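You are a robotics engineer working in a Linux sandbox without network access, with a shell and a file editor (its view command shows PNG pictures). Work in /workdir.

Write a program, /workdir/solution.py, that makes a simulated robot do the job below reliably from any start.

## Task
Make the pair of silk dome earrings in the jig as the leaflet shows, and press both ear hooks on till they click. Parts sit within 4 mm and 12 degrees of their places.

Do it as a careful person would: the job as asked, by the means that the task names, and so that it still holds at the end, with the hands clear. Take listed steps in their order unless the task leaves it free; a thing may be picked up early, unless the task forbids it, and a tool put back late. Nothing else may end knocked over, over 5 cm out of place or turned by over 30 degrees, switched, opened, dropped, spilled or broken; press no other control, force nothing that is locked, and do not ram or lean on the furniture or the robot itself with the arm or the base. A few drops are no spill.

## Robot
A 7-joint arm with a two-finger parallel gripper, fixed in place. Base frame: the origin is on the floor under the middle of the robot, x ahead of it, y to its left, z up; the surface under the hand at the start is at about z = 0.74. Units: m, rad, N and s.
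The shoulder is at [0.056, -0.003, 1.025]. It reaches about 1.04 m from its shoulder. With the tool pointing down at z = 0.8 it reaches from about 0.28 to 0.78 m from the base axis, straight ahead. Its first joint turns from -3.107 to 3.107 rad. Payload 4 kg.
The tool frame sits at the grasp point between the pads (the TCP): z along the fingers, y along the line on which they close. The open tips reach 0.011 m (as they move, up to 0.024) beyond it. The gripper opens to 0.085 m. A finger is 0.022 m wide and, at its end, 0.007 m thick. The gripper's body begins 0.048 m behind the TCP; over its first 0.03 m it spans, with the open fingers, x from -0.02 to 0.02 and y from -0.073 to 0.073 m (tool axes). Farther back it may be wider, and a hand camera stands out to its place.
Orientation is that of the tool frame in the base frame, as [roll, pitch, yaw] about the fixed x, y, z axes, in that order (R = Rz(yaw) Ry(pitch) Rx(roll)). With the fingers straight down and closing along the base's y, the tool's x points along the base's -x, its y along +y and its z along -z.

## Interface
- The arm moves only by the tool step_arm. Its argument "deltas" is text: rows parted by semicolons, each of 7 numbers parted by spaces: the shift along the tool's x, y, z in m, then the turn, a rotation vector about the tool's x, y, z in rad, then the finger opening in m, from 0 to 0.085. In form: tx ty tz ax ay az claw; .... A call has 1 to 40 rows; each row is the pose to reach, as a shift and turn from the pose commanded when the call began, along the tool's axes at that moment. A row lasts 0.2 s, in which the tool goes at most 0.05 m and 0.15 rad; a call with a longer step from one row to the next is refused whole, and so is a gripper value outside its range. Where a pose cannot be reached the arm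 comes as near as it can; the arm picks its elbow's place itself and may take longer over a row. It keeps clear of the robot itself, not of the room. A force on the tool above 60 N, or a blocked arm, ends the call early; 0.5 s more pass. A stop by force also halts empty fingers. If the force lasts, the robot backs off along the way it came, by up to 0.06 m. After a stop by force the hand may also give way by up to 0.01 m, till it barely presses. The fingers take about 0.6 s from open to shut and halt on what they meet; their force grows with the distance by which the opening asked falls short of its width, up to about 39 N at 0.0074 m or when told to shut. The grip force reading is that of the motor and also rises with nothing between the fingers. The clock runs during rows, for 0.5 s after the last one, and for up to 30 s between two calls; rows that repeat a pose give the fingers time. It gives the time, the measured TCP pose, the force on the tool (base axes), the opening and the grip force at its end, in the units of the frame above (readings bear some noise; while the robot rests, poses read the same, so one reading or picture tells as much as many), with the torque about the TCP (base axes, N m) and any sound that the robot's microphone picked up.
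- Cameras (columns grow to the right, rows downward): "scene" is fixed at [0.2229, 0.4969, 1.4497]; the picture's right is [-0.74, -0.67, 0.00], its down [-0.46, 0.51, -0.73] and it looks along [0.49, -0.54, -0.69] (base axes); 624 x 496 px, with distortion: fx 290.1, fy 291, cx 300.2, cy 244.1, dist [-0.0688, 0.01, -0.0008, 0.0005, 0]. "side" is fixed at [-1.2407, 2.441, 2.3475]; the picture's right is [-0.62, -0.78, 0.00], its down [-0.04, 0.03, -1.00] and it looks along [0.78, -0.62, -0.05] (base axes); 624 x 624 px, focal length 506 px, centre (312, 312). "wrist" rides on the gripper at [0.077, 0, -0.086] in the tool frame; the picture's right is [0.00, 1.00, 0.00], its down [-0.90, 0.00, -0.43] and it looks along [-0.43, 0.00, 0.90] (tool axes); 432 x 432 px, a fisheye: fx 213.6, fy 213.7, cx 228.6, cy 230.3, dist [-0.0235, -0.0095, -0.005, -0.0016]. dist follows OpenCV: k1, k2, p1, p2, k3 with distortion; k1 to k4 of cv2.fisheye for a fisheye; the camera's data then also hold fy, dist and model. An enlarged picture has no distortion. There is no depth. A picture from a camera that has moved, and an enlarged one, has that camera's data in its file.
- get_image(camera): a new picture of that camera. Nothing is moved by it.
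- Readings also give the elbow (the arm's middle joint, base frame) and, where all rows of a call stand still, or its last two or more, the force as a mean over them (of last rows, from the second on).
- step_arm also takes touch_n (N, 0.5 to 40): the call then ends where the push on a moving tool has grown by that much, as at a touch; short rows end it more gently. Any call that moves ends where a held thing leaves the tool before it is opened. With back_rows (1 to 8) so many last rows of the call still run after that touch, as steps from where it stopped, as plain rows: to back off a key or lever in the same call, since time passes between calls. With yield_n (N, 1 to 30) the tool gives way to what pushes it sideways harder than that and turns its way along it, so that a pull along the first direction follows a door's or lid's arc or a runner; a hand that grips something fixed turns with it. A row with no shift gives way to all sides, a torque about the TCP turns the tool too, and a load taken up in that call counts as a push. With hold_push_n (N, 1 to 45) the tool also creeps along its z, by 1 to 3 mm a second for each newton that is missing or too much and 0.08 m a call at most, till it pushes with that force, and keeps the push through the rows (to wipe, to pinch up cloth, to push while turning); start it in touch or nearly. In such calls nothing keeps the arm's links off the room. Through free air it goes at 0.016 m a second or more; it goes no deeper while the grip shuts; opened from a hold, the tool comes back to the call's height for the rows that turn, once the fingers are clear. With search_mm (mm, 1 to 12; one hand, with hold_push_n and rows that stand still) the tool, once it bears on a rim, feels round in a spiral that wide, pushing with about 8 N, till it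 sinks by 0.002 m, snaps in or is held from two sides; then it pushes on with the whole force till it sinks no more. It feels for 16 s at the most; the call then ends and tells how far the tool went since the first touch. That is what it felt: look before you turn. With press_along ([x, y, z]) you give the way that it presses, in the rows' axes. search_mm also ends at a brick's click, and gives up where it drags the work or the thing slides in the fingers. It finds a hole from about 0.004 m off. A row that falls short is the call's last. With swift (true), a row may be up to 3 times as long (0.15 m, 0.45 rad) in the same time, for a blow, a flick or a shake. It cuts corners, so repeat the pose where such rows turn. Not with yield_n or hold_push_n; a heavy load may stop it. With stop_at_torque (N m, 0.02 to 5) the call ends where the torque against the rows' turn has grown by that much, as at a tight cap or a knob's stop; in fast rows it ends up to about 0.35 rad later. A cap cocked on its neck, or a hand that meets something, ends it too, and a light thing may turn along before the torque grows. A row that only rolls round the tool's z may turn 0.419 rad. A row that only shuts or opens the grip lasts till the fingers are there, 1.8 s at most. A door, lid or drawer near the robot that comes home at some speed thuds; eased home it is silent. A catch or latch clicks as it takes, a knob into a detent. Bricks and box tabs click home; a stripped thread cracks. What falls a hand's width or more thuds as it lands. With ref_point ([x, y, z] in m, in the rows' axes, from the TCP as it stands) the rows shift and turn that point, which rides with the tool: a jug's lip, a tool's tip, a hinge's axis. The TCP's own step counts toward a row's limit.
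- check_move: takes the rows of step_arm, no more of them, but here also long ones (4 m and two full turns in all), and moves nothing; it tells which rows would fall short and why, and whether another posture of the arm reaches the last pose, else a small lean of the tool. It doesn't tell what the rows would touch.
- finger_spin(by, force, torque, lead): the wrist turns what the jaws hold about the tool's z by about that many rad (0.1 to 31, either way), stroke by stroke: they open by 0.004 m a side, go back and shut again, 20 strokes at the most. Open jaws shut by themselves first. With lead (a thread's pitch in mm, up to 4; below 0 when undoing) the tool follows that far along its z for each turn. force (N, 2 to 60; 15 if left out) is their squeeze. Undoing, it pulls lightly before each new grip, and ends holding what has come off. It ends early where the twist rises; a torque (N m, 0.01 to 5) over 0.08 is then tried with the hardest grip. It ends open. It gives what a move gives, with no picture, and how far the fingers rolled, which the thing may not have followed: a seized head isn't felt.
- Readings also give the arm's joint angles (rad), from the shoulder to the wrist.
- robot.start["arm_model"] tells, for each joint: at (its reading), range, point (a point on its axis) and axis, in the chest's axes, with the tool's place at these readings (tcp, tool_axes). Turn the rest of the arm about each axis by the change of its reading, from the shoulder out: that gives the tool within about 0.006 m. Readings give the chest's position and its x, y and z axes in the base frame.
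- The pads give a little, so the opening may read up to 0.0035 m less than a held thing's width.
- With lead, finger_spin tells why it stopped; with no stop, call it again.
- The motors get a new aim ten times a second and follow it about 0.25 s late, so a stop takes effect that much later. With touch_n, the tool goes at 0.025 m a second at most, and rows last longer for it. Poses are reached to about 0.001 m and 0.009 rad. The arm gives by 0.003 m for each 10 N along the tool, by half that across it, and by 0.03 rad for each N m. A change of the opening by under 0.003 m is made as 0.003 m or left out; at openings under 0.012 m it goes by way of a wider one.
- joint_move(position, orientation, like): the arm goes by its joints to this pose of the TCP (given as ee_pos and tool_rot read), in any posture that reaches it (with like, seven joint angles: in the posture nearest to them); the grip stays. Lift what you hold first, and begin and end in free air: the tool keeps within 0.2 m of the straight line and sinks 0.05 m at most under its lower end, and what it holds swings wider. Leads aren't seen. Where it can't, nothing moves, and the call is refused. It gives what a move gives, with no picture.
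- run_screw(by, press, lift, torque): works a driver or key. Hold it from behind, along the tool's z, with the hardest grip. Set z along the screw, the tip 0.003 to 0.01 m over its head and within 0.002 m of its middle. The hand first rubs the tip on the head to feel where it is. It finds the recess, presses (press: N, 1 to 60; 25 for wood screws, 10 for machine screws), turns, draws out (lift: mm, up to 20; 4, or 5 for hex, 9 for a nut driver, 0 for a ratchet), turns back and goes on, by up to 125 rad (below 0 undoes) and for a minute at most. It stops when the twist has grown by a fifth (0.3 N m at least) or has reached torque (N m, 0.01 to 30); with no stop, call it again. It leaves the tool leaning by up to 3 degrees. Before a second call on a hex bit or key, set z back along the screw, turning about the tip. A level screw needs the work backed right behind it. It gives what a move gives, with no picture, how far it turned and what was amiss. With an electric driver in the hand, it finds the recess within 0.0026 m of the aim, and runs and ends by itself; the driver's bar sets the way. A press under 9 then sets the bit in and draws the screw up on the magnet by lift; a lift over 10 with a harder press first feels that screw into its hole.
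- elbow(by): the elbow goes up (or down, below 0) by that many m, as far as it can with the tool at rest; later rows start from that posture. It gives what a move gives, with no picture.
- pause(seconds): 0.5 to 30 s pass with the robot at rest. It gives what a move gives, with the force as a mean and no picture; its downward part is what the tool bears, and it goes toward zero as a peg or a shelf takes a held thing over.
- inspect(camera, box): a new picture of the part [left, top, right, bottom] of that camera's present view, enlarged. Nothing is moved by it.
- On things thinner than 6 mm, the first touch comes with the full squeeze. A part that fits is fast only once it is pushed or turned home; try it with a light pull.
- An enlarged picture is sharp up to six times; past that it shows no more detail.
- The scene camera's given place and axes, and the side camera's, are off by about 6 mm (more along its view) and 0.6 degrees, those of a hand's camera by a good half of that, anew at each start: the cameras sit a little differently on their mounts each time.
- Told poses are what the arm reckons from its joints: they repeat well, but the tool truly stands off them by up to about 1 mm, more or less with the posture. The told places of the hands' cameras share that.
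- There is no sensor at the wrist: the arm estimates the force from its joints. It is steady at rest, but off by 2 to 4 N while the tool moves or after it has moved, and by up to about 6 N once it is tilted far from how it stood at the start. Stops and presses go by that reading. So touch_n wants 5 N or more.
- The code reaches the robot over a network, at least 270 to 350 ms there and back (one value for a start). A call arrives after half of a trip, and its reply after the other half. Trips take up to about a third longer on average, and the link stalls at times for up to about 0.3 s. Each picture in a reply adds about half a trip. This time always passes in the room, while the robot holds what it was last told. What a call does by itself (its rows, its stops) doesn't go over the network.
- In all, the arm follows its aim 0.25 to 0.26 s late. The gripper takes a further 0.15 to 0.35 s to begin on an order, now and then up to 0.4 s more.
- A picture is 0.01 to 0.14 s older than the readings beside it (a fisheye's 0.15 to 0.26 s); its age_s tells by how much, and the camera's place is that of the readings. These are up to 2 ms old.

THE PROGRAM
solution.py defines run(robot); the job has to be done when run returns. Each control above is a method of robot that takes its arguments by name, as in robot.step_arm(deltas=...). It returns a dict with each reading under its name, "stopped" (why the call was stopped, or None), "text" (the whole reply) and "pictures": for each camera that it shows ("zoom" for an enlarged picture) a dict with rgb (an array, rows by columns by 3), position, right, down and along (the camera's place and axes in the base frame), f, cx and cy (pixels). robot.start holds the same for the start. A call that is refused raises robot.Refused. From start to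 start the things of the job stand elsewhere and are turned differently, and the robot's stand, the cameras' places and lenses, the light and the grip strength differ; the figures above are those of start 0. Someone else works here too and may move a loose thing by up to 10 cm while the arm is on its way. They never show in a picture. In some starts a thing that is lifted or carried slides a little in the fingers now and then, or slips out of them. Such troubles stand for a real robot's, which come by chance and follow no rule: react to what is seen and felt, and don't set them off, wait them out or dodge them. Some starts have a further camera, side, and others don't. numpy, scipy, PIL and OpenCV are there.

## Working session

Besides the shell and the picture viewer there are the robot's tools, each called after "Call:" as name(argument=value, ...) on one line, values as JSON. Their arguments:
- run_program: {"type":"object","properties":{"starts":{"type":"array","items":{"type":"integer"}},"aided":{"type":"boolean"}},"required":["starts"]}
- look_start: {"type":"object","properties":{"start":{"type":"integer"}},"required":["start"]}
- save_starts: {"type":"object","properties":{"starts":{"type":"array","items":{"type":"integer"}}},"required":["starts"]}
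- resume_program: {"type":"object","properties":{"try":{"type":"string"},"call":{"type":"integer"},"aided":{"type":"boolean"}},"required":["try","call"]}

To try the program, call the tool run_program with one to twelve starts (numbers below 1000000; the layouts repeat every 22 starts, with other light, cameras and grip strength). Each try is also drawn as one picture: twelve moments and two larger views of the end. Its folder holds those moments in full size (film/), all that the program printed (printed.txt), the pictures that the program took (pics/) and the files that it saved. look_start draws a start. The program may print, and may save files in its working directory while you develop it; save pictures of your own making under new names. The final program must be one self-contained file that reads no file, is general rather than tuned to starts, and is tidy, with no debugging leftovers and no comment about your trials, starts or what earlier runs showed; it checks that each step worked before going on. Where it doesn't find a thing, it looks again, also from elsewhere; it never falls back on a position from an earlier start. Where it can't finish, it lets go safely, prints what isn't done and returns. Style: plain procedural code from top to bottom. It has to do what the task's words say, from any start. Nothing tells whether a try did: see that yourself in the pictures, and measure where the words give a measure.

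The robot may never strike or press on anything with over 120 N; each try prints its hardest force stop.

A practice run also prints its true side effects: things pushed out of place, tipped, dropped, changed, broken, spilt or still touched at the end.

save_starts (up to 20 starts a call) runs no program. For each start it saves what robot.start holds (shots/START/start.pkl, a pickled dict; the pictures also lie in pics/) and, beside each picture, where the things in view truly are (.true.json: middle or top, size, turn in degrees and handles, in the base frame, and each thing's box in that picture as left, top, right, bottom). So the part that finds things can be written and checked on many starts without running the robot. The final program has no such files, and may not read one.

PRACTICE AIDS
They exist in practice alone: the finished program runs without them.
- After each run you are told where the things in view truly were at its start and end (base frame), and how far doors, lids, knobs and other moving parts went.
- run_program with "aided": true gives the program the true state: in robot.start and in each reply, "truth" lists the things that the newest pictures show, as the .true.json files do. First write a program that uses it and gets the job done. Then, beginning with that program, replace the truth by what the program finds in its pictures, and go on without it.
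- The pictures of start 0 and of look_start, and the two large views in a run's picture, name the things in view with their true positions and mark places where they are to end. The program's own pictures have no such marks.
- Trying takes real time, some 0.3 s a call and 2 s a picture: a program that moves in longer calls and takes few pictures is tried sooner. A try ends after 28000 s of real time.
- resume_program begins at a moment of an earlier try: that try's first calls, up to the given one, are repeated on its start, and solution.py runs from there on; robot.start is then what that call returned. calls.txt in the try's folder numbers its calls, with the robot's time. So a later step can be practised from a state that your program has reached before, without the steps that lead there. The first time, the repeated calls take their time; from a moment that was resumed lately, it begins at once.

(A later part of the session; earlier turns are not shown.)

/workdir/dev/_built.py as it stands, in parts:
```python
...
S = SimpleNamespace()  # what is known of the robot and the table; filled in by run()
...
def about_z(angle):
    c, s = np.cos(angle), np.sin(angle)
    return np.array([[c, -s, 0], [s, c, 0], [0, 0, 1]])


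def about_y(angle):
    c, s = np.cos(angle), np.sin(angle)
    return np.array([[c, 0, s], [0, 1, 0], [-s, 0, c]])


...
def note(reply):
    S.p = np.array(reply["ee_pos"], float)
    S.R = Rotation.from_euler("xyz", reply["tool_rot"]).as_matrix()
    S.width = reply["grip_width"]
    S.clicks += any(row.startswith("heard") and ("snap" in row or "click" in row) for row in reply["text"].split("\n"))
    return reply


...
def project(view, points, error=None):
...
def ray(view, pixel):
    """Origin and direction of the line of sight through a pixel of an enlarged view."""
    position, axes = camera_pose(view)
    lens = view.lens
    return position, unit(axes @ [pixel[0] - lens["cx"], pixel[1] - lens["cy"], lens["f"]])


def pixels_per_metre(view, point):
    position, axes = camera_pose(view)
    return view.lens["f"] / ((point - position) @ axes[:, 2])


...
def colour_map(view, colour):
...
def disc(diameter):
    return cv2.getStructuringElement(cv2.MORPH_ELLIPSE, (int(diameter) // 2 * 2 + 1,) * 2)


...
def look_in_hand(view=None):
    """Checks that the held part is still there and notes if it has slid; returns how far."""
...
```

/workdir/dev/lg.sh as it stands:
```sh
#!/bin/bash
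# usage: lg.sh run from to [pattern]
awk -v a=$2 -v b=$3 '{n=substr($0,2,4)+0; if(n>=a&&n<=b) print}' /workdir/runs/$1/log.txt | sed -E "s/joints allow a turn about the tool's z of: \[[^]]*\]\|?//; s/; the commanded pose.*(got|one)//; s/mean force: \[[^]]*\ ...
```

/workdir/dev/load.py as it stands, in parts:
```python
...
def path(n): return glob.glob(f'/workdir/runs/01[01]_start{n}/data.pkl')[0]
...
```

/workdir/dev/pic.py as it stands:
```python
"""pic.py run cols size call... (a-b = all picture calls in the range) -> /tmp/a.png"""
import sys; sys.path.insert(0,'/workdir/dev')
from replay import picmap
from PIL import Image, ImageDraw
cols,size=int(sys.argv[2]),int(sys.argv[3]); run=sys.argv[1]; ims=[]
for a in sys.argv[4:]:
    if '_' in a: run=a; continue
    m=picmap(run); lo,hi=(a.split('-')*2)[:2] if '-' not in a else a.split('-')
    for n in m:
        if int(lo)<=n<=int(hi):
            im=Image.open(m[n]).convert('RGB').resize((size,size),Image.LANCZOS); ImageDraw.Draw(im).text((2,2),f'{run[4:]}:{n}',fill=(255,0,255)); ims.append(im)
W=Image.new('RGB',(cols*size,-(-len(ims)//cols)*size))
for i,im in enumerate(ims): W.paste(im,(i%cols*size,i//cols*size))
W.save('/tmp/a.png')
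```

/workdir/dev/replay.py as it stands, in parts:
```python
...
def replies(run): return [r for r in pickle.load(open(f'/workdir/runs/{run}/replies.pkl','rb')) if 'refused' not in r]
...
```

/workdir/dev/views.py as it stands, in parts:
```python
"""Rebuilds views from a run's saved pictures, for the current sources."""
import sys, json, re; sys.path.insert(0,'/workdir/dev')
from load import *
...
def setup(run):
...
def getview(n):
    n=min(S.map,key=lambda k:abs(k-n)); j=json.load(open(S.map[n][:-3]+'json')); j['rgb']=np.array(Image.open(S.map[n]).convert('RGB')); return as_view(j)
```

Call:
run_program(starts=[0,1,2,3,4,5,6,7,8,9,10,11], aided=true)

```text
start 0: the program ran to its end; ended at 1182 s after 664 calls; force stops 0; side effects: none; picture: runs/013_start0/film.png
truly, at the start (base frame, m): earring jig middle [0.557, -0.009, 0.761], turned 22.0 degrees; pearl drop pin middle [0.6, 0.11, 0.783], turned -90.0 degrees; silk dome middle [0.787, -0.206, 0.761], turned -74.0 degrees; pearl drop pin middle [0.6, -0.16, 0.783], turned -90.0 degrees; silk dome middle [0.777, -0.115, 0.761], turned 40.0 degrees; silk bead middle [0.686, -0.15, 0.758], turned -19.0 degrees
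truly, at the end (base frame, m): earring jig middle [0.493, -0.002, 0.751], turned 90.0 degrees; silk dome middle [0.493, -0.042, 0.775], turned -96.0 degrees; stone spacer middle [0.493, 0.038, 0.789], turned 96.0 degrees; silk bead middle [0.493, 0.038, 0.8], turned 172.0 degrees; silk dome middle [0.493, 0.038, 0.775], turned 50.0 degrees; ear hook middle [0.493, 0.037, 0.822], turned -92.0 degrees; ear hook middle [0.493, -0.043, 0.822], turned -91.0 degrees; earring board middle [0.685, -0.025, 0.749], turned -90.0 degrees
t=1181 calls=664 cpu=54 [5, 5] 73:stuck; 136:stuck; 198:stuck; 231:stuck

start 1: the program ran to its end; ended at 999 s after 545 calls; force stops 0; side effects: none; picture: runs/013_start1/film.png
truly, at the start (base frame, m): earring jig middle [0.523, -0.005, 0.762], turned -179.0 degrees; pearl drop pin middle [0.55, 0.16, 0.783], turned -90.0 degrees; silk dome middle [0.725, -0.076, 0.761], turned 9.0 degrees; stone spacer middle [0.625, -0.042, 0.755], turned -169.0 degrees; silk bead middle [0.615, 0.186, 0.758], turned 8.0 degrees; pearl drop pin middle [0.55, -0.11, 0.783], turned -90.0 degrees; silk dome middle [0.644, 0.104, 0.761], turned -129.0 degrees; stone spacer middle [0.621, -0.155, 0.755], turned -7.0 degrees; silk bead middle [0.709, -0.134, 0.758], turned -42.0 degrees; ear hook middle [0.676, 0.01, 0.757], turned 163.0 degrees; ear hook middle [0.755, 0.019, 0.75], turned -90.0 degrees; earring board middle [0.635, 0.025, 0.749], turned -90.0 degrees
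truly, at the end (base frame, m): earring jig middle [0.445, -0.012, 0.751], turned -90.0 degrees; silk dome middle [0.445, 0.028, 0.775], turned 31.0 degrees; stone spacer middle [0.444, 0.028, 0.789], turned -163.0 degrees; silk bead middle [0.445, -0.051, 0.8], turned 5.0 degrees; silk dome middle [0.445, -0.052, 0.775], turned -110.0 degrees; stone spacer middle [0.444, -0.052, 0.789], turned -23.0 degrees; silk bead middle [0.445, 0.028, 0.8], turned -29.0 degrees; ear hook middle [0.444, -0.053, 0.822], turned -91.0 degrees; ear hook middle [0.445, 0.026, 0.822], turned -91.0 degrees; earring board middle [0.635, 0.025, 0.749], turned -90.0 degrees
t=998 calls=545 cpu=42 [5, 5] 73:stuck; 136:stuck; 438:the hook slipped out; 460:the hook is not in its place

start 2: the program ran to its end; ended at 940 s after 514 calls; force stops 0; side effects: none; picture: runs/013_start2/film.png
truly, at the start (base frame, m): earring jig middle [0.515, 0.113, 0.762], turned 145.0 degrees; pearl drop pin middle [0.55, 0.21, 0.783], turned -90.0 degrees; silk dome middle [0.671, 0.258, 0.761], turned -96.0 degrees; stone spacer middle [0.723, -0.048, 0.755], turned 155.0 degrees; silk bead middle [0.748, 0.159, 0.758], turned 95.0 degrees; pearl drop pin middle [0.55, -0.06, 0.783], turned -90.0 degrees; silk dome middle [0.671, 0.036, 0.761], turned 32.0 degrees; stone spacer middle [0.733, 0.067, 0.755], turned -44.0 degrees; silk bead middle [0.608, -0.002, 0.758], turned -134.0 degrees; ear hook middle [0.697, 0.213, 0.757], turned 60.0 degrees; ear hook middle [0.754, -0.131, 0.757], turned 115.0 degrees; earring board middle [0.635, 0.075, 0.749], turned -90.0 degrees
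truly, at the end (base frame, m): earring jig middle [0.442, 0.095, 0.751], turned 90.0 degrees; silk dome middle [0.442, 0.055, 0.775], turned -68.0 degrees; stone spacer middle [0.442, 0.055, 0.789], turned 148.0 degrees; silk bead middle [0.442, 0.136, 0.8], turned 95.0 degrees; silk dome middle [0.442, 0.135, 0.775], turned 49.0 degrees; stone spacer middle [0.441, 0.135, 0.789], turned -39.0 degrees; silk bead middle [0.442, 0.056, 0.8], turned -139.0 degrees; ear hook middle [0.442, 0.054, 0.822], turned -90.0 degrees; ear hook middle [0.442, 0.134, 0.822], turned -89.0 degrees; earring board middle [0.635, 0.075, 0.749], turned -90.0 degrees
t=939 calls=514 cpu=41 [5, 5] 77:stuck; 139:stuck

start 3: the program ran to its end; ended at 1068 s after 600 calls; force stops 0; side effects: none; picture: runs/013_start3/film.png
truly, at the start (base frame, m): earring jig middle [0.556, -0.033, 0.761], turned -126.0 degrees; pearl drop pin middle [0.6, 0.11, 0.783], turned -90.0 degrees; silk dome middle [0.744, 0.189, 0.761], turned -85.0 degrees; stone spacer middle [0.827, 0.17, 0.744], turned -70.0 degrees; silk bead middle [0.795, 0.189, 0.758], turned -172.0 degrees; pearl drop pin middle [0.6, -0.16, 0.783], turned -90.0 degrees; silk dome middle [0.71, -0.015, 0.761], turned -113.0 degrees; stone spacer middle [0.662, 0.065, 0.755], turned -76.0 degrees; silk bead middle [0.739, -0.091, 0.758], turned 163.0 degrees; ear hook middle [0.78, 0.059, 0.757], turned 105.0 degrees; ear hook middle [0.791, -0.05, 0.757], turned 60.0 degrees; earring board middle [0.685, -0.025, 0.749], turned -90.0 degrees
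truly, at the end (base frame, m): earring jig middle [0.494, -0.026, 0.751], turned -90.0 degrees; silk dome middle [0.494, 0.014, 0.775], turned -93.0 degrees; stone spacer middle [0.494, 0.014, 0.789], turned -31.0 degrees; silk bead middle [0.494, 0.015, 0.8], turned -169.0 degrees; silk dome middle [0.494, -0.065, 0.775], turned -121.0 degrees; silk bead middle [0.494, -0.065, 0.8], turned 147.0 degrees; ear hook middle [0.494, -0.067, 0.822], turned -91.0 degrees; ear hook middle [0.494, 0.013, 0.822], turned -89.0 degrees; earring board middle [0.685, -0.025, 0.749], turned -90.0 degrees
t=1067 calls=600 cpu=48 [5, 5] 73:stuck; 135:stuck; 357:stuck; 468:stuck

start 4: the program ran to its end; ended at 676 s after 408 calls; force stops 0; side effects: none; picture: runs/013_start4/film.png
truly, at the start (base frame, m): earring jig middle [0.49, 0.043, 0.762], turned -121.0 degrees; pearl drop pin middle [0.5, 0.21, 0.783], turned -90.0 degrees; silk dome middle [0.664, 0.147, 0.761], turned -26.0 degrees; silk bead middle [0.66, -0.047, 0.758], turned 103.0 degrees; pearl drop pin middle [0.5, -0.06, 0.783], turned -90.0 degrees; silk dome middle [0.687, -0.126, 0.761], turned -43.0 degrees; silk bead middle [0.614, -0.125, 0.758], turned 114.0 degrees; ear hook middle [0.564, -0.067, 0.757], turned -140.0 degrees; earring board middle [0.585, 0.075, 0.749], turned -90.0 degrees; earring leaflet middle [0.87, 0.039, 0.873], turned -91.0 degrees
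truly, at the end (base frame, m): earring jig middle [0.397, 0.038, 0.751], turned -90.0 degrees; silk dome middle [0.396, -0.002, 0.807], turned -25.0 degrees; stone spacer middle [0.659, 0.247, 0.755], turned 177.0 degrees; silk bead middle [0.66, -0.047, 0.758], turned 103.0 degrees; pearl drop pin middle [0.397, 0.078, 0.784], turned -78.0 degrees; silk dome middle [0.687, -0.126, 0.761], turned -43.0 degrees; stone spacer middle [0.657, 0.014, 0.755], turned -150.0 degrees; silk bead middle [0.612, -0.126, 0.759], turned 109.0 degrees; ear hook middle [0.564, -0.068, 0.757], turned -139.0 degrees; ear hook middle [0.612, 0.152, 0.757], turned -125.0 degrees; earring board middle [0.585, 0.075, 0.749], turned -90.0 degrees; earring leaflet middle [0.87, 0.039, 0.873], turned -91.0 degrees
CAPPED
t=676 calls=408 cpu=34 [0, 1] 73:stuck; 136:stuck; 224:the pin is not in its place; 296:no pin is to be seen; 352:no pin is to be seen; 408:no pin is to be seen

start 5: the program ran to its end; ended at 960 s after 501 calls; force stops 0; side effects: none; picture: runs/013_start5/film.png
truly, at the start (base frame, m): earring jig middle [0.537, -0.103, 0.762], turned 50.0 degrees; pearl drop pin middle [0.55, 0.06, 0.783], turned -90.0 degrees; silk dome middle [0.732, 0.001, 0.761], turned -119.0 degrees; silk bead middle [0.729, -0.079, 0.758], turned -103.0 degrees; pearl drop pin middle [0.55, -0.21, 0.783], turned -90.0 degrees; silk dome middle [0.674, -0.292, 0.761], turned -55.0 degrees; stone spacer middle [0.636, -0.11, 0.755], turned -44.0 degrees; silk bead middle [0.743, -0.201, 0.758], turned 129.0 degrees; ear hook middle [0.68, -0.096, 0.757], turned -29.0 degrees
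truly, at the end (base frame, m): earring jig middle [0.445, -0.095, 0.751], turned 90.0 degrees; silk dome middle [0.445, -0.055, 0.775], turned -133.0 degrees; stone spacer middle [0.445, -0.054, 0.789], turned -118.0 degrees; silk bead middle [0.445, -0.135, 0.8], turned -112.0 degrees; silk dome middle [0.445, -0.135, 0.775], turned -34.0 degrees; stone spacer middle [0.445, -0.134, 0.789], turned -37.0 degrees; silk bead middle [0.444, -0.054, 0.8], turned 152.0 degrees; ear hook middle [0.445, -0.056, 0.822], turned -91.0 degrees; ear hook middle [0.445, -0.136, 0.822], turned -91.0 degrees; earring board middle [0.635, -0.075, 0.749], turned -90.0 degrees
t=960 calls=501 cpu=50 [5, 5] 77:stuck; 140:stuck

start 6: the program ran to its end; ended at 1009 s after 538 calls; force stops 0; side effects: none; picture: runs/013_start6/film.png
truly, at the start (base frame, m): earring jig middle [0.59, 0.022, 0.762], turned 17.0 degrees; pearl drop pin middle [0.6, 0.16, 0.783], turned -90.0 degrees; silk dome middle [0.66, 0.162, 0.761], turned 130.0 degrees; silk bead middle [0.723, 0.231, 0.758], turned 3.0 degrees; pearl drop pin middle [0.6, -0.11, 0.783], turned -90.0 degrees; silk dome middle [0.713, -0.017, 0.761], turned -111.0 degrees; stone spacer middle [0.688, -0.134, 0.755], turned -169.0 degrees; silk bead middle [0.737, -0.172, 0.758], turned -159.0 degrees; ear hook middle [0.797, 0.045, 0.757], turned 87.0 degrees; ear hook middle [0.775, 0.091, 0.757], turned 44.0 degrees
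truly, at the end (base frame, m): earring jig middle [0.494, 0.024, 0.751], turned 90.0 degrees; silk dome middle [0.494, -0.016, 0.775], turned 113.0 degrees; stone spacer middle [0.494, 0.063, 0.789], turned 176.0 degrees; silk bead middle [0.494, -0.016, 0.8], turned -53.0 degrees; silk dome middle [0.494, 0.064, 0.775], turned -92.0 degrees; stone spacer middle [0.493, -0.016, 0.789], turned -158.0 degrees; silk bead middle [0.494, 0.063, 0.8], turned -144.0 degrees; ear hook middle [0.494, 0.062, 0.822], turned -90.0 degrees; ear hook middle [0.494, -0.018, 0.822], turned -89.0 degrees; earring board middle [0.685, 0.025, 0.749], turned -90.0 degrees
t=1008 calls=538 cpu=43 [5, 5] 77:stuck; 140:stuck; 386:stuck; 389:the hook slipped out; 448:stuck

start 7: the program ran to its end; ended at 730 s after 454 calls; force stops 0; side effects: none; picture: runs/013_start7/film.png
truly, at the start (base frame, m): earring jig middle [0.633, -0.091, 0.762], turned 87.0 degrees; pearl drop pin middle [0.6, 0.06, 0.783], turned -90.0 degrees; silk dome middle [0.759, 0.123, 0.761], turned 91.0 degrees; stone spacer middle [0.667, 0.076, 0.755], turned -126.0 degrees; silk bead middle [0.745, -0.065, 0.758], turned 174.0 degrees; pearl drop pin middle [0.6, -0.21, 0.783], turned -90.0 degrees; silk dome middle [0.703, -0.172, 0.761], turned 83.0 degrees; silk bead middle [0.778, -0.087, 0.758], turned 96.0 degrees; ear hook middle [0.817, -0.142, 0.754], turned -135.0 degrees; earring board middle [0.685, -0.075, 0.749], turned -90.0 degrees
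truly, at the end (base frame, m): earring jig middle [0.633, -0.091, 0.762], turned 87.0 degrees; pearl drop pin middle [0.631, -0.131, 0.795], turned -104.0 degrees; silk dome middle [0.759, 0.123, 0.761], turned 91.0 degrees; stone spacer middle [0.667, 0.076, 0.755], turned -126.0 degrees; silk bead middle [0.745, -0.065, 0.758], turned 174.0 degrees; pearl drop pin middle [0.635, -0.051, 0.795], turned -90.0 degrees; silk dome middle [0.631, -0.13, 0.818], turned 66.0 degrees; stone spacer middle [0.753, -0.279, 0.755], turned 37.0 degrees; silk bead middle [0.778, -0.087, 0.758], turned 96.0 degrees; ear hook middle [0.752, -0.134, 0.757], turned -19.0 degrees; ear hook middle [0.817, -0.142, 0.754], turned -135.0 degrees; earring board middle [0.685, -0.075, 0.749], turned -90.0 degrees
CAPPED
t=729 calls=454 cpu=37 [0, 1] 57:stuck; 89:stuck; 266:the pin is not in its place; 322:no pin is to be seen; 390:no pin is to be seen; 454:no pin is to be seen

start 8: the program ran to its end; ended at 900 s after 506 calls; force stops 0; side effects: none; picture: runs/013_start8/film.png
truly, at the start (base frame, m): earring jig middle [0.511, 0.052, 0.761], turned 85.0 degrees; pearl drop pin middle [0.55, 0.16, 0.783], turned -90.0 degrees; silk dome middle [0.63, -0.025, 0.761], turned 174.0 degrees; stone spacer middle [0.61, -0.101, 0.755], turned -78.0 degrees; silk bead middle [0.685, 0.132, 0.758], turned 115.0 degrees; pearl drop pin middle [0.55, -0.11, 0.783], turned -90.0 degrees; silk dome middle [0.697, -0.141, 0.761], turned 89.0 degrees; stone spacer middle [0.697, 0.002, 0.755], turned -139.0 degrees; silk bead middle [0.723, -0.096, 0.758], turned -19.0 degrees; ear hook middle [0.769, -0.131, 0.748], turned 39.0 degrees; earring board middle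 [0.635, 0.025, 0.749], turned -90.0 degrees
truly, at the end (base frame, m): earring jig middle [0.447, 0.046, 0.751], turned 91.0 degrees; silk dome middle [0.447, 0.006, 0.775], turned 176.0 degrees; silk bead middle [0.447, 0.007, 0.8], turned 106.0 degrees; silk dome middle [0.446, 0.086, 0.775], turned 93.0 degrees; stone spacer middle [0.446, 0.087, 0.789], turned -140.0 degrees; silk bead middle [0.446, 0.087, 0.8], turned -17.0 degrees; ear hook middle [0.447, 0.005, 0.822], turned -91.0 degrees; ear hook middle [0.446, 0.085, 0.822], turned -89.0 degrees; earring board middle [0.635, 0.025, 0.749], turned -90.0 degrees
t=899 calls=506 cpu=41 [5, 5] 73:stuck; 135:stuck

start 9: the program ran to its end; ended at 984 s after 544 calls; force stops 0; side effects: none; picture: runs/013_start9/film.png
truly, at the start (base frame, m): earring jig middle [0.569, -0.195, 0.762], turned -180.0 degrees; pearl drop pin middle [0.6, 0.01, 0.783], turned -90.0 degrees; silk dome middle [0.8, -0.217, 0.761], turned -81.0 degrees; stone spacer middle [0.761, 0.012, 0.755], turned 155.0 degrees; silk bead middle [0.74, -0.031, 0.758], turned 57.0 degrees; pearl drop pin middle [0.6, -0.26, 0.783], turned -90.0 degrees; silk dome middle [0.786, -0.067, 0.761], turned 90.0 degrees; stone spacer middle [0.692, -0.025, 0.755], turned 0.0 degrees; silk bead middle [0.701, -0.181, 0.758], turned -29.0 degrees; ear hook middle [0.771, 0.05, 0.757], turned -77.0 degrees; ear hook middle [0.666, -0.111, 0.757], turned -14.0 degrees; earring board middle [0.685, -0.125, 0.749], turned -90.0 degrees
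truly, at the end (base frame, m): earring jig middle [0.494, -0.104, 0.751], turned 90.0 degrees; silk dome middle [0.494, -0.144, 0.775], turned -95.0 degrees; stone spacer middle [0.494, -0.143, 0.789], turned 112.0 degrees; silk bead middle [0.494, -0.143, 0.8], turned 50.0 degrees; silk dome middle [0.494, -0.064, 0.775], turned 91.0 degrees; stone spacer middle [0.494, -0.064, 0.789], turned 8.0 degrees; silk bead middle [0.494, -0.064, 0.8], turned -28.0 degrees; ear hook middle [0.494, -0.145, 0.822], turned -90.0 degrees; ear hook middle [0.494, -0.066, 0.822], turned -87.0 degrees; earring board middle [0.685, -0.125, 0.749], turned -90.0 degrees
t=983 calls=544 cpu=46 [5, 5] 77:stuck; 171:stuck; 233:stuck

start 10: the program ran to its end; ended at 977 s after 517 calls; force stops 0; side effects: none; picture: runs/013_start10/film.png
truly, at the start (base frame, m): earring jig middle [0.719, -0.293, 0.76], turned -2.0 degrees; pearl drop pin middle [0.55, 0.11, 0.783], turned -90.0 degrees; silk dome middle [0.7, -0.181, 0.761], turned 167.0 degrees; stone spacer middle [0.618, 0.01, 0.755], turned 58.0 degrees; silk bead middle [0.685, 0.029, 0.758], turned 32.0 degrees; pearl drop pin middle [0.55, -0.16, 0.783], turned -90.0 degrees; silk dome middle [0.665, -0.096, 0.761], turned -76.0 degrees; silk bead middle [0.739, -0.035, 0.758], turned 103.0 degrees; ear hook middle [0.672, -0.049, 0.757], turned -111.0 degrees; ear hook middle [0.733, -0.099, 0.757], turned -78.0 degrees; earring board middle [0.635, -0.025, 0.749], turned -90.0 degrees
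truly, at the end (base frame, m): earring jig middle [0.445, -0.105, 0.751], turned 90.0 degrees; silk dome middle [0.445, -0.065, 0.775], turned 170.0 degrees; stone spacer middle [0.444, -0.065, 0.789], turned 35.0 degrees; silk bead middle [0.445, -0.145, 0.8], turned 28.0 degrees; silk dome middle [0.444, -0.145, 0.775], turned -115.0 degrees; silk bead middle [0.445, -0.065, 0.8], turned 59.0 degrees; ear hook middle [0.444, -0.147, 0.822], turned -92.0 degrees; ear hook middle [0.444, -0.066, 0.822], turned -91.0 degrees; earring board middle [0.635, -0.025, 0.749], turned -90.0 degrees
t=976 calls=517 cpu=42 [5, 5] 50:the jig is no longer where it was; 104:stuck; 166:stuck

start 11: the program ran to its end; ended at 828 s after 478 calls; force stops 0; side effects: none; picture: runs/013_start11/film.png
truly, at the start (base frame, m): earring jig middle [0.533, 0.077, 0.762], turned -176.0 degrees; pearl drop pin middle [0.55, 0.16, 0.783], turned -90.0 degrees; silk dome middle [0.674, 0.127, 0.761], turned -109.0 degrees; silk bead middle [0.713, 0.048, 0.758], turned 174.0 degrees; pearl drop pin middle [0.55, -0.11, 0.783], turned -90.0 degrees; silk dome middle [0.748, -0.047, 0.761], turned -28.0 degrees; silk bead middle [0.774, 0.058, 0.748], turned 95.0 degrees; ear hook middle [0.667, -0.095, 0.757], turned -140.0 degrees; ear hook middle [0.718, -0.118, 0.757], turned 141.0 degrees
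truly, at the end (base frame, m): earring jig middle [0.446, 0.086, 0.751], turned -90.0 degrees; silk dome middle [0.446, 0.046, 0.775], turned -120.0 degrees; silk bead middle [0.713, 0.048, 0.758], turned 174.0 degrees; pearl drop pin middle [0.446, 0.126, 0.784], turned -82.0 degrees; silk dome middle [0.445, 0.25, 0.751], turned -109.0 degrees; silk bead middle [0.774, 0.058, 0.748], turned 95.0 degrees; ear hook middle [0.667, -0.095, 0.757], turned -140.0 degrees; ear hook middle [0.718, -0.118, 0.757], turned 141.0 degrees; earring board middle [0.635, 0.025, 0.749], turned -90.0 degrees
CAPPED
t=828 calls=478 cpu=37 [2, 1] 77:stuck; 140:stuck; 249:the dome slipped out; 271:the dome is not in its place; 375:the dome cannot be gripped the right way; 478:the dome cannot be gripped the right way
```

```bash
cd /workdir; for s in 0 1 2 3 4 5 6 7 8 9 10 11; do echo "== $s"; grep -E "measure_grip|ground_likeness" runs/013_start$s/log.txt | awk '/measure_grip/{match($0,/room [a-z]+/); k=substr($0,RSTART+5,RLENGTH-5)} /ground_likeness/{match($0,/-> [-0-9.]+/); printf "%s:%s:%s ", substr($0,2,4)+0, k, substr($0,RSTART+3,4)}'; echo; done
```

```text
== 0
73:pin:0.60 136:pin:0.54 198:dome:0.52 231:dome:0.55 412:spacer:0.13 447:spacer:0.00 477:bead:0.12 507:bead:0.02 537:hook:0.02 587:hook:0.24 
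== 1
73:pin:0.61 136:pin:0.54 199:dome:0.09 231:dome:0.12 262:spacer:0.12 294:spacer:0.11 325:bead:0.08 356:bead:0.02 386:hook:0.07 
== 2
77:pin:0.62 139:pin:0.60 201:dome:0.15 231:dome:0.15 265:spacer:0.12 296:spacer:0.08 327:bead:0.08 357:bead:0.49 387:hook:0.05 437:hook:0.13 
== 3
73:pin:0.59 135:pin:0.56 198:dome:0.18 228:dome:0.12 258:spacer:0.09 327:bead:0.05 357:bead:0.61 419:hook:0.34 468:hook:0.74 
== 4
73:pin:0.60 136:pin:0.51 199:dome:0.10 
== 5
77:pin:0.58 140:pin:0.53 203:dome:0.11 235:dome:0.18 266:spacer:0.05 304:spacer:-0.0 334:bead:0.08 364:bead:0.21 394:hook:0.01 424:hook:0.43 
== 6
77:pin:0.60 140:pin:0.50 203:dome:0.16 234:dome:0.16 264:spacer:0.09 295:spacer:0.00 325:bead:0.12 355:bead:0.08 386:hook:0.56 417:hook:0.05 448:hook:0.60 
== 7
57:pin:0.68 89:pin:0.53 242:dome:0.10 
== 8
73:pin:0.64 135:pin:0.51 197:dome:0.04 227:dome:0.13 258:spacer:0.11 288:spacer:0.07 319:bead:0.04 350:bead:0.12 381:hook:0.13 
== 9
77:pin:0.59 139:pin:0.47 171:dome:0.66 233:dome:0.59 300:spacer:0.05 330:spacer:0.07 361:bead:0.10 391:bead:0.03 421:hook:0.03 453:hook:0.00 
== 10
104:pin:0.55 166:pin:0.53 228:dome:0.10 258:dome:0.13 288:spacer:0.12 319:spacer:0.06 349:bead:0.09 380:bead:0.16 410:hook:0.07 459:hook:0.00 
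== 11
77:pin:0.64 140:pin:0.55 214:dome:0.13 245:dome:0.28 
```

```bash
cd /workdir; dev/lg.sh 013_start4 140 300
```

```text
141 => set_down -> pin(396.4,-123.4,739.5) tilt0.7 ax22 x107 err(-0.3,-0.2,-0.5) Ttilt0 Tyaw-91.0  
142 survey()
154 => survey -> None pin(396.4,-123.4,739.5) teal(688.0,-126.0,758.5) gold(661.0,247.5,758.5) gold(659.5,15.0,758.5) teal(665.5,145.5,758.5) blue(613.0,-126.0,758.5) gold(569.5,-73.5,758.5)
154 fetch(pin, st1[0])
158 look_at -> pin(397.7,-123.0,739.4) tilt0.1 ax73 x-37 m0.91 err(0.7,0.0,-0.6) Ttilt0 Tyaw-91.0 table 0.7394 clutter 0 
158 plan_grasp -> grasp p(397.7,-123.0,782.5) lean0 side-2 held(-0.0,0.0,43.1) slant0 cost0.04  
163 * step_arm {'touch_n': 7} (397.6,-122.2,789.8) F [0.4, 0.6, 1.4] w17.5 
164 * step_arm {'touch_n': 7} (398.0,-123.8,782.8) F [-3.2, 1.8, 1.0] w17.5 
165 => take_hold -> None (-0.2,0.0,43.4) slant-0.1 m0.00 w8.0 room pin(397.6,-123.9,739.4) tilt0.2 ax81 x-37 err(0.6,0.2,-0.6) Ttilt1 Tyaw-91.0 
166 measure_grip() -> view (-1.6,0.2,43.4) slant-0.1 m0.49 w8.0 room pin(397.6,-124.3,739.1) tilt0.2 ax156 x-37 err(0.5,-0.2,-0.9) Ttilt1 Tyaw-91.0 
168 look_in_hand(view) -> 0.0001 (-1.6,0.1,43.3) slant-0.1 m0.53 w8.0 room pin(397.3,-124.3,744.5) tilt0.2 ax151 x-37 err(0.2,-0.3,-0.5) Ttilt1 Tyaw-91.0 
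169 put_on(st1[0])
173 find_hole([2], (397.3,77.1,761.6)) -> (397.8,77.3,761.5)  
175 look_in_hand() -> 0.0002 (-1.5,0.1,43.2) slant-0.3 m0.85 w8.0 room pin(397.6,76.4,774.1) tilt0.3 ax-6 x-25 err(0.7,-0.6,-0.9) Ttilt1 Tyaw-78.0 
179 * step_arm {'touch_n': 12} (398.9,78.1,794.7) F [-5.4, -0.6, 6.1] w8.0 
181 review(st1[0])
185 seen_on_pin([2], st1[0], pin) -> pin(397.9,77.5,751.3) tilt0.1 ax-122 x-70 m0.96 err(0.9,-0.5,-0.7) Ttilt0 Tyaw-78.0  
185 => review -> None pin(397.9,77.5,751.3) tilt0.1 ax-122 x-70 m0.96 err(0.9,-0.5,-0.7) Ttilt0 Tyaw-78.0 rise 1.1 
185 fetch(dome, st0[1])
189 look_at -> dome(664.6,146.8,751.1) tilt0.2 ax80 x11 m0.90 err(0.6,-0.1,0.3) Ttilt0 Tyaw-26.0 table 0.7401 clutter 0 
189 plan_grasp -> grasp p(664.6,146.9,775.1) lean0 side5 held(0.0,0.0,24.0) slant0 cost0.05  
194 * step_arm {'touch_n': 7} (664.4,147.1,782.0) F [-1.6, 2.3, 1.6] w45.6 
195 * step_arm {'touch_n': 7} (665.0,146.4,775.1) F [-3.2, 1.8, 2.2] w45.6 
196 => take_hold -> None (-0.4,-0.0,24.3) slant0.2 m0.00 w30.0 room dome(664.9,146.2,751.1) tilt0.5 ax91 x11 err(0.9,0.2,-0.7) Ttilt2 Tyaw-26.0 
197 measure_grip() -> view (-2.3,0.3,24.3) slant0.6 m0.73 w30.0 room dome(664.2,145.6,750.9) tilt0.6 ax49 x11 err(0.3,-0.3,-0.9) Ttilt2 Tyaw-26.0 
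199 look_in_hand(view) -> 0.0001 (-2.5,0.3,24.3) slant1.5 m0.70 w30.0 room dome(664.1,145.5,756.6) tilt1.3 ax22 x11 err(0.3,-0.4,-1.3) Ttilt2 Tyaw-26.0 
199 ground_likeness(view, view) -> 0.10966552  
200 put_on(st0[1])
204 measure_pin(st0[1], [2]) -> True pin(397.5,-2.7,751.2) tilt0.1 ax125 x-70 m0.96 err(0.5,-0.7,-0.8) Ttilt0 Tyaw-111.0 
206 look_in_hand() -> 0.0001 (-2.6,0.2,24.2) slant2.0 m0.77 w30.0 room dome(396.8,-2.2,828.3) tilt0.7 ax1 x13 err(-0.1,-0.2,-0.5) Ttilt3 Tyaw-24.0 
210 * step_arm {'touch_n': 7} (400.2,-2.3,820.7) F [-1.3, 2.3, -0.2] w30.0 stopped in row 15: TOUCH
212 review(st0[1])
216 seen_on_pin([2], st0[1], dome) -> None  
216 seen_on_pin([2], st0[1], pin) -> None  
216 locate_jig()
220 => locate_jig -> None jig(397.6,37.5,738.8) tilt0.8 ax34 x90 m0.52 err(0.7,-0.5,-0.7) Ttilt0 Tyaw-90.0 
224 seen_on_pin([2], st0[1], dome) -> None  
224 seen_on_pin([2], st0[1], pin) -> None  
224 !! review: Setback the pin is not in its place
224 back_off()
226 survey()
238 => survey -> None teal(686.5,-126.0,759.1) gold(661.0,249.0,759.1) gold(658.0,15.0,759.1) gold(569.5,-73.5,759.1) blue(613.0,-124.5,759.1) blue(661.0,-46.5,759.1) gold(620.5,147.0,759.1)
238 fetch(pin, st0[0])
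242 look_at -> hook(574.5,-77.7,756.4) tilt88.9 ax131 x-140 m0.90 err(-0.0,0.4,-0.9) Ttilt90 Tyaw-139.0 table 0.7392 clutter 1 
246 look_at -> hook(625.1,143.9,756.2) tilt89.4 ax145 x-125 m0.95 err(0.4,-1.0,-1.2) Ttilt90 Tyaw-125.0 table 0.7390 clutter 0 
250 look_at -> spacer(657.7,13.9,750.6) tilt0.0 ax0 x0 m0.83 err(0.7,-0.1,-0.4) Ttilt0 Tyaw-150.0 table 0.7396 clutter 0 
254 look_at -> spacer(659.6,246.9,750.5) tilt0.0 ax0 x0 m0.78 err(0.6,-0.1,-0.5) Ttilt0 Tyaw177.0 table 0.7395 clutter 0 
254 survey(False)
266 => survey -> None hook(574.5,-77.7,756.4) hook(625.1,143.9,756.2) spacer(657.7,13.9,750.6) spacer(659.6,246.9,750.5) teal(686.5,-126.0,758.5) blue(613.0,-126.0,758.5) blue(661.0,-46.5,75
266 survey(True)
296 => survey -> None hook(574.5,-77.7,756.4) hook(625.1,143.9,756.2) spacer(657.7,13.9,750.6) spacer(659.6,246.9,750.5) teal(686.5,-126.0,758.5) blue(613.0,-126.0,758.5) blue(661.0,-46.5,75
296 !! find: Setback no pin is to be seen
296 back_off()
298 survey()
```

```bash
cd /workdir; python dev/pic.py 013_start4 4 380 197-224; W=220 dev/lg.sh 013_start7 190 270; sed -n '205,212p' runs/013_start4/calls.txt | cut -c1-200
```

```text
197 => survey -> None spacer(666.5,77.1,750.2) spacer(752.8,-277.1,749.8) hook(755.1,-119.5,756.7) hook(817.0,-139.5,739.4) blue(778.0,-85.5,758.4) teal(758.5,126.0,758.4) blue(745.0,-63.0,758.4) gold(466.0,-9.0,758.4) t
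201 look_at -> pin(464.3,-12.1,740.0) tilt0.2 ax45 x84 m0.94 err(-0.7,1.0,0.0) Ttilt0 Tyaw-92.0 table 0.7400 clutter 0 
201 plan_grasp -> grasp p(464.4,-12.0,783.1) lean0 side0 held(0.0,-0.0,43.1) slant-0 cost0.04  
206 * step_arm {'touch_n': 7} (464.2,-12.4,788.9) F [0.6, -1.2, 0.2] w16.7 
207 * step_arm {'touch_n': 7} (464.7,-12.8,784.4) F [-0.5, 0.8, 0.2] w16.7 
208 => take_hold -> None (-0.4,0.0,43.6) slant-0.3 m0.00 w8.0 room pin(464.3,-12.7,740.0) tilt0.2 ax59 x84 err(-0.6,0.5,0.0) Ttilt0 Tyaw-92.0 
209 measure_grip() -> view (-0.2,0.2,43.6) slant-0.3 m0.75 w8.0 room pin(464.7,-11.5,740.0) tilt0.1 ax-7 x84 err(-0.2,1.5,0.0) Ttilt0 Tyaw-92.0 
211 look_in_hand(view) -> 0.0001 (-0.2,0.2,43.6) slant-0.3 m0.78 w8.0 room pin(464.9,-11.5,746.5) tilt0.1 ax-11 x84 err(-0.1,1.5,0.5) Ttilt0 Tyaw-93.0 
212 put_on(st1[0])
216 find_hole([2], (634.5,-50.0,771.8)) -> (634.8,-50.0,772.1)  
218 look_in_hand() -> 0.0000 (-0.2,0.2,43.6) slant-0.2 m0.79 w8.0 room pin(634.3,-49.5,785.2) tilt0.7 ax0 x87 err(0.7,0.5,0.2) Ttilt1 Tyaw-90.0 
222 * step_arm {'touch_n': 12} (635.5,-50.2,806.2) F [0.8, -1.1, 3.2] w8.0 
224 review(st1[0])
228 seen_on_pin([2], st1[0], pin) -> pin(634.6,-49.7,762.2) tilt0.2 ax27 x27 m0.97 err(-0.3,1.3,-0.8) Ttilt0 Tyaw-90.0  
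228 => review -> None pin(634.6,-49.7,762.2) tilt0.2 ax27 x27 m0.97 err(-0.3,1.3,-0.8) Ttilt0 Tyaw-90.0 rise 1.2 
228 fetch(dome, st0[1])
232 look_at -> dome(702.9,-170.8,750.5) tilt0.5 ax14 x4 m0.95 err(-0.1,1.2,-0.3) Ttilt0 Tyaw83.0 table 0.7394 clutter 0 
232 plan_grasp -> grasp p(703.1,-170.8,774.5) lean1 side-1 held(-0.0,-0.0,24.0) slant-0 cost0.06  
237 * step_arm {'touch_n': 7} (702.8,-170.2,781.4) F [-0.2, 0.0, -0.9] w45.6 
238 * step_arm {'touch_n': 7} (702.7,-170.4,774.9) F [-0.1, 0.3, -0.5] w45.6 
239 => take_hold -> None (0.3,-0.0,24.7) slant-0.1 m0.00 w29.6 room dome(702.8,-170.4,750.5) tilt0.5 ax-3 x4 err(-0.1,0.6,-1.3) Ttilt2 Tyaw82.0 
240 measure_grip() -> view (-1.1,-0.0,24.7) slant0.3 m0.62 w29.6 room dome(702.0,-169.3,750.7) tilt0.9 ax-16 x4 err(-0.9,1.7,-1.1) Ttilt2 Tyaw82.0 
242 look_in_hand(view) -> 0.0003 (-1.4,0.1,24.6) slant2.0 m0.68 w29.6 room dome(701.7,-169.3,756.4) tilt2.6 ax-6 x4 err(-0.8,1.6,-1.5) Ttilt2 Tyaw82.0 
242 ground_likeness(view, view) -> 0.1098096  
243 put_on(st0[1])
247 measure_pin(st0[1], [2]) -> True pin(631.0,-129.7,762.4) tilt0.3 ax65 x27 m0.93 err(0.0,1.4,-0.6) Ttilt0 Tyaw-103.0 
249 look_in_hand() -> 0.0002 (-1.4,0.1,24.7) slant2.6 m0.66 w29.6 room dome(630.4,-129.2,840.1) tilt0.6 ax15 x1 err(-0.5,0.9,-1.8) Ttilt4 Tyaw79.0 
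252 * step_arm {'touch_n': 7} (633.2,-130.1,829.8) F [-0.2, -0.6, 0.0] w29.6 stopped in row 18: TOUCH
254 review(st0[1])
258 seen_on_pin([2], st0[1], dome) -> None  
258 seen_on_pin([2], st0[1], pin) -> None  
258 locate_jig()
262 => locate_jig -> None jig(632.6,-90.0,749.4) tilt0.6 ax47 x87 m0.52 err(-0.4,1.1,-1.1) Ttilt0 Tyaw87.0 
266 seen_on_pin([2], st0[1], dome) -> None  
266 seen_on_pin([2], st0[1], pin) -> None  
266 !! review: Setback the pin is not in its place
266 back_off()
268 survey()
205 366.5 s step_arm
206 366.9 s inspect
207 368.6 s step_arm
208 370.0 s step_arm
209 371.3 s step_arm
210 375.0 s step_arm
211 377.1 s step_arm
212 378.8 s step_arm
```

View /tmp/a.png

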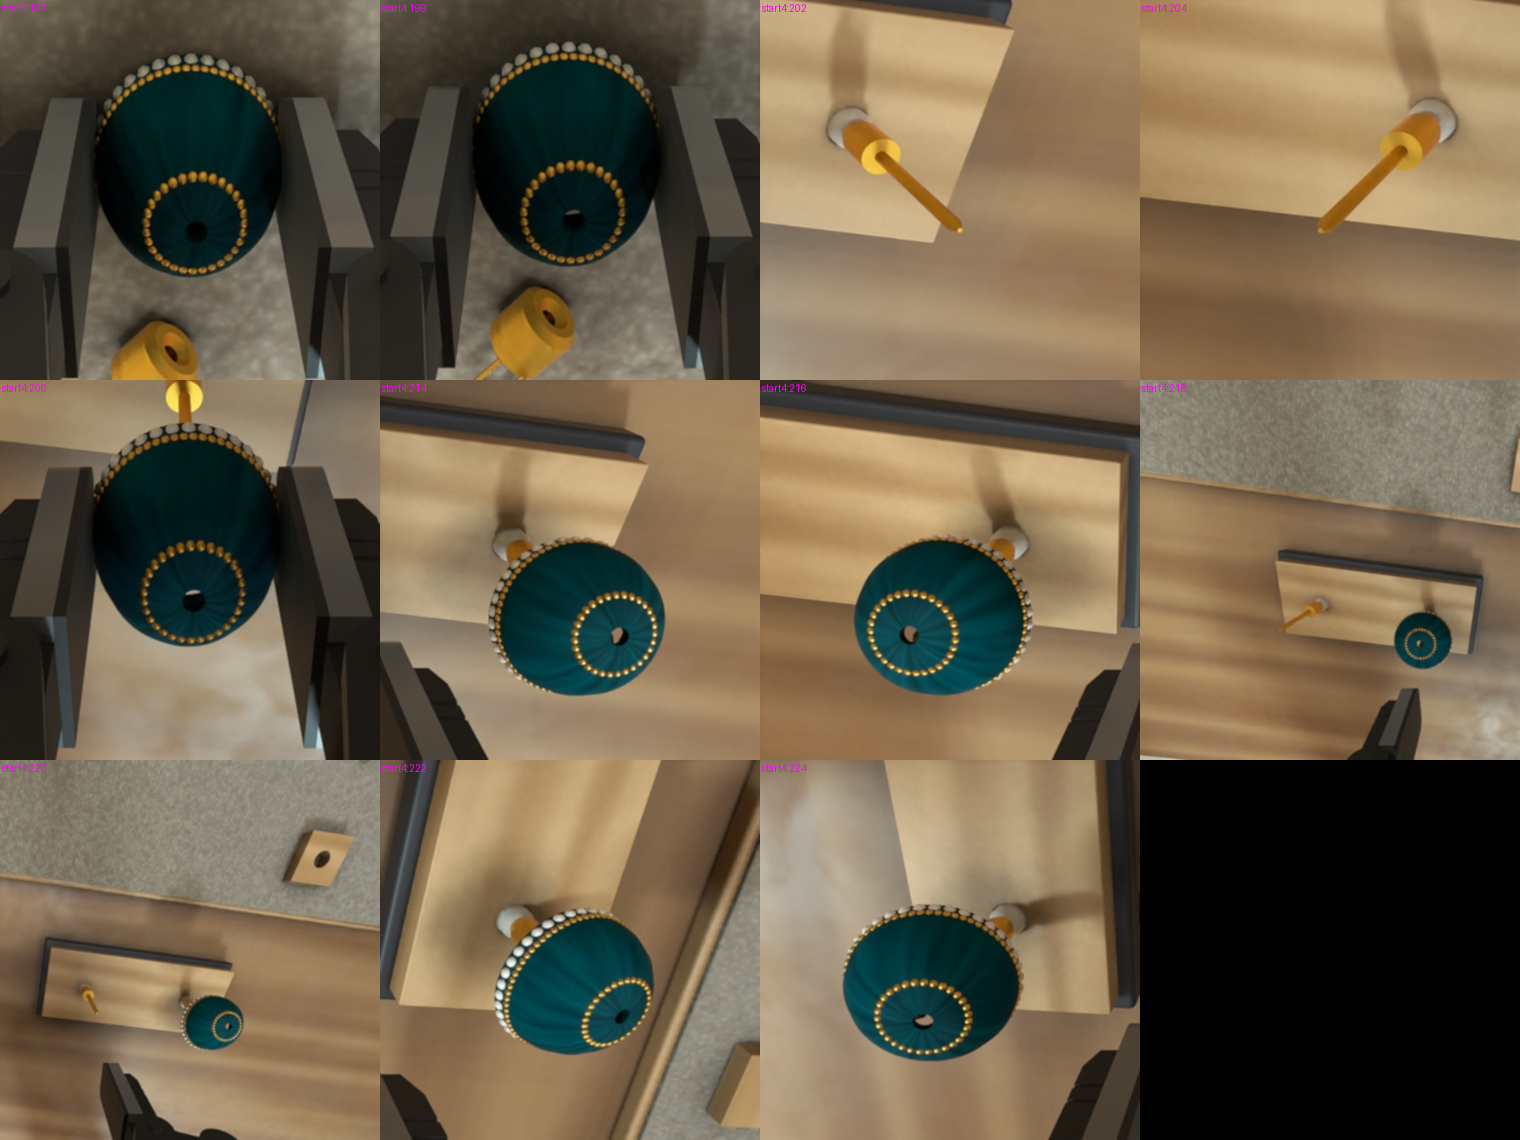

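```bash
cd /workdir; cat > /tmp/t1.py <<'E'
import sys,re; sys.path.insert(0,'/workdir/dev')
from views import *
from replay import replies
for s in range(12):
    run=f'013_start{s}'; setup(run); R=replies(run)
    L=open(f'/workdir/runs/{run}/log.txt').read().splitlines()
    for i,l in enumerate(L):
        if 'look_in_hand()' in l and 'room dome' in l and 'measure_pin' in L[i-1] and 'step_arm' in L[i+1]:
            n=int(l[1:5]); v=getview(n)
            held=np.array(eval(re.search(r'-> [0-9.]+ (\([^)]*\))',l).group(1)))/1000
            slant=float(re.search(r'slant(-?[0-9.]+)',l).group(1))
            m=re.search(r'pin(\([^)]*\)) tilt([0-9.]+) ax(-?\d+)',L[i-1]); pc=np.array(eval(m.group(1)))/1000
            ax=(about_z(np.radians(float(m.group(3))))@about_y(np.radians(float(m.group(2)))))[:,2]; tip=pc+0.064*ax
            v.p,v.R=np.zeros(3),np.eye(3)
            top=held+0.0203*np.array([np.sin(np.radians(slant)),0,-1])
            px=project(v,top)[0]; sc=pixels_per_metre(v,top)
            t=colour_map(v,'teal'); yy,xx=np.mgrid[:t.shape[0],:t.shape[1]]
            g=cv2.GaussianBlur(v.rgb[...,1]+v.rgb[...,2],(0,0),1); near=np.hypot(xx-px[0],yy-px[1])<0.0045*sc
            med=np.median(g[near]); mask=near&((g<0.55*med)|(t<0.4))
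            mask=cv2.morphologyEx(mask.astype(np.uint8),cv2.MORPH_CLOSE,disc(7)); lab,c=ndimage.label(mask); k=np.argmax(np.bincount(lab.ravel())[1:])+1
            h=np.argwhere(lab==k).mean(0)[::-1]; o,d=ray(v,h); hole=o+d*(top[2]-o[2])/d[2]
            n2=int(L[i+1][1:5]); r=R[n2-1]; note(r); p0,R0=S.p,S.R; r=R[n2]; note(r)
            off=(S.R.T@(S.p+S.R@hole-tip))[:2]; off0=(R0.T@(p0+R0@hole-tip))[:2]
            print(s,n,'slant',slant,'hole-top',np.round(1000*(hole-top)[:2],1),'r',round(np.sqrt((lab==k).sum()/np.pi)/sc*1000,2),'hole-tip before',np.round(1000*off0,1),'after',np.round(1000*off,1),'depth',round(1000*(tip-S.p-S.R@held)[2],1),re.search(r'err.*',l).group(0),'STOP' if r['stopped'] else '')
E
python /tmp/t1.py
```

```text
(no output)
```

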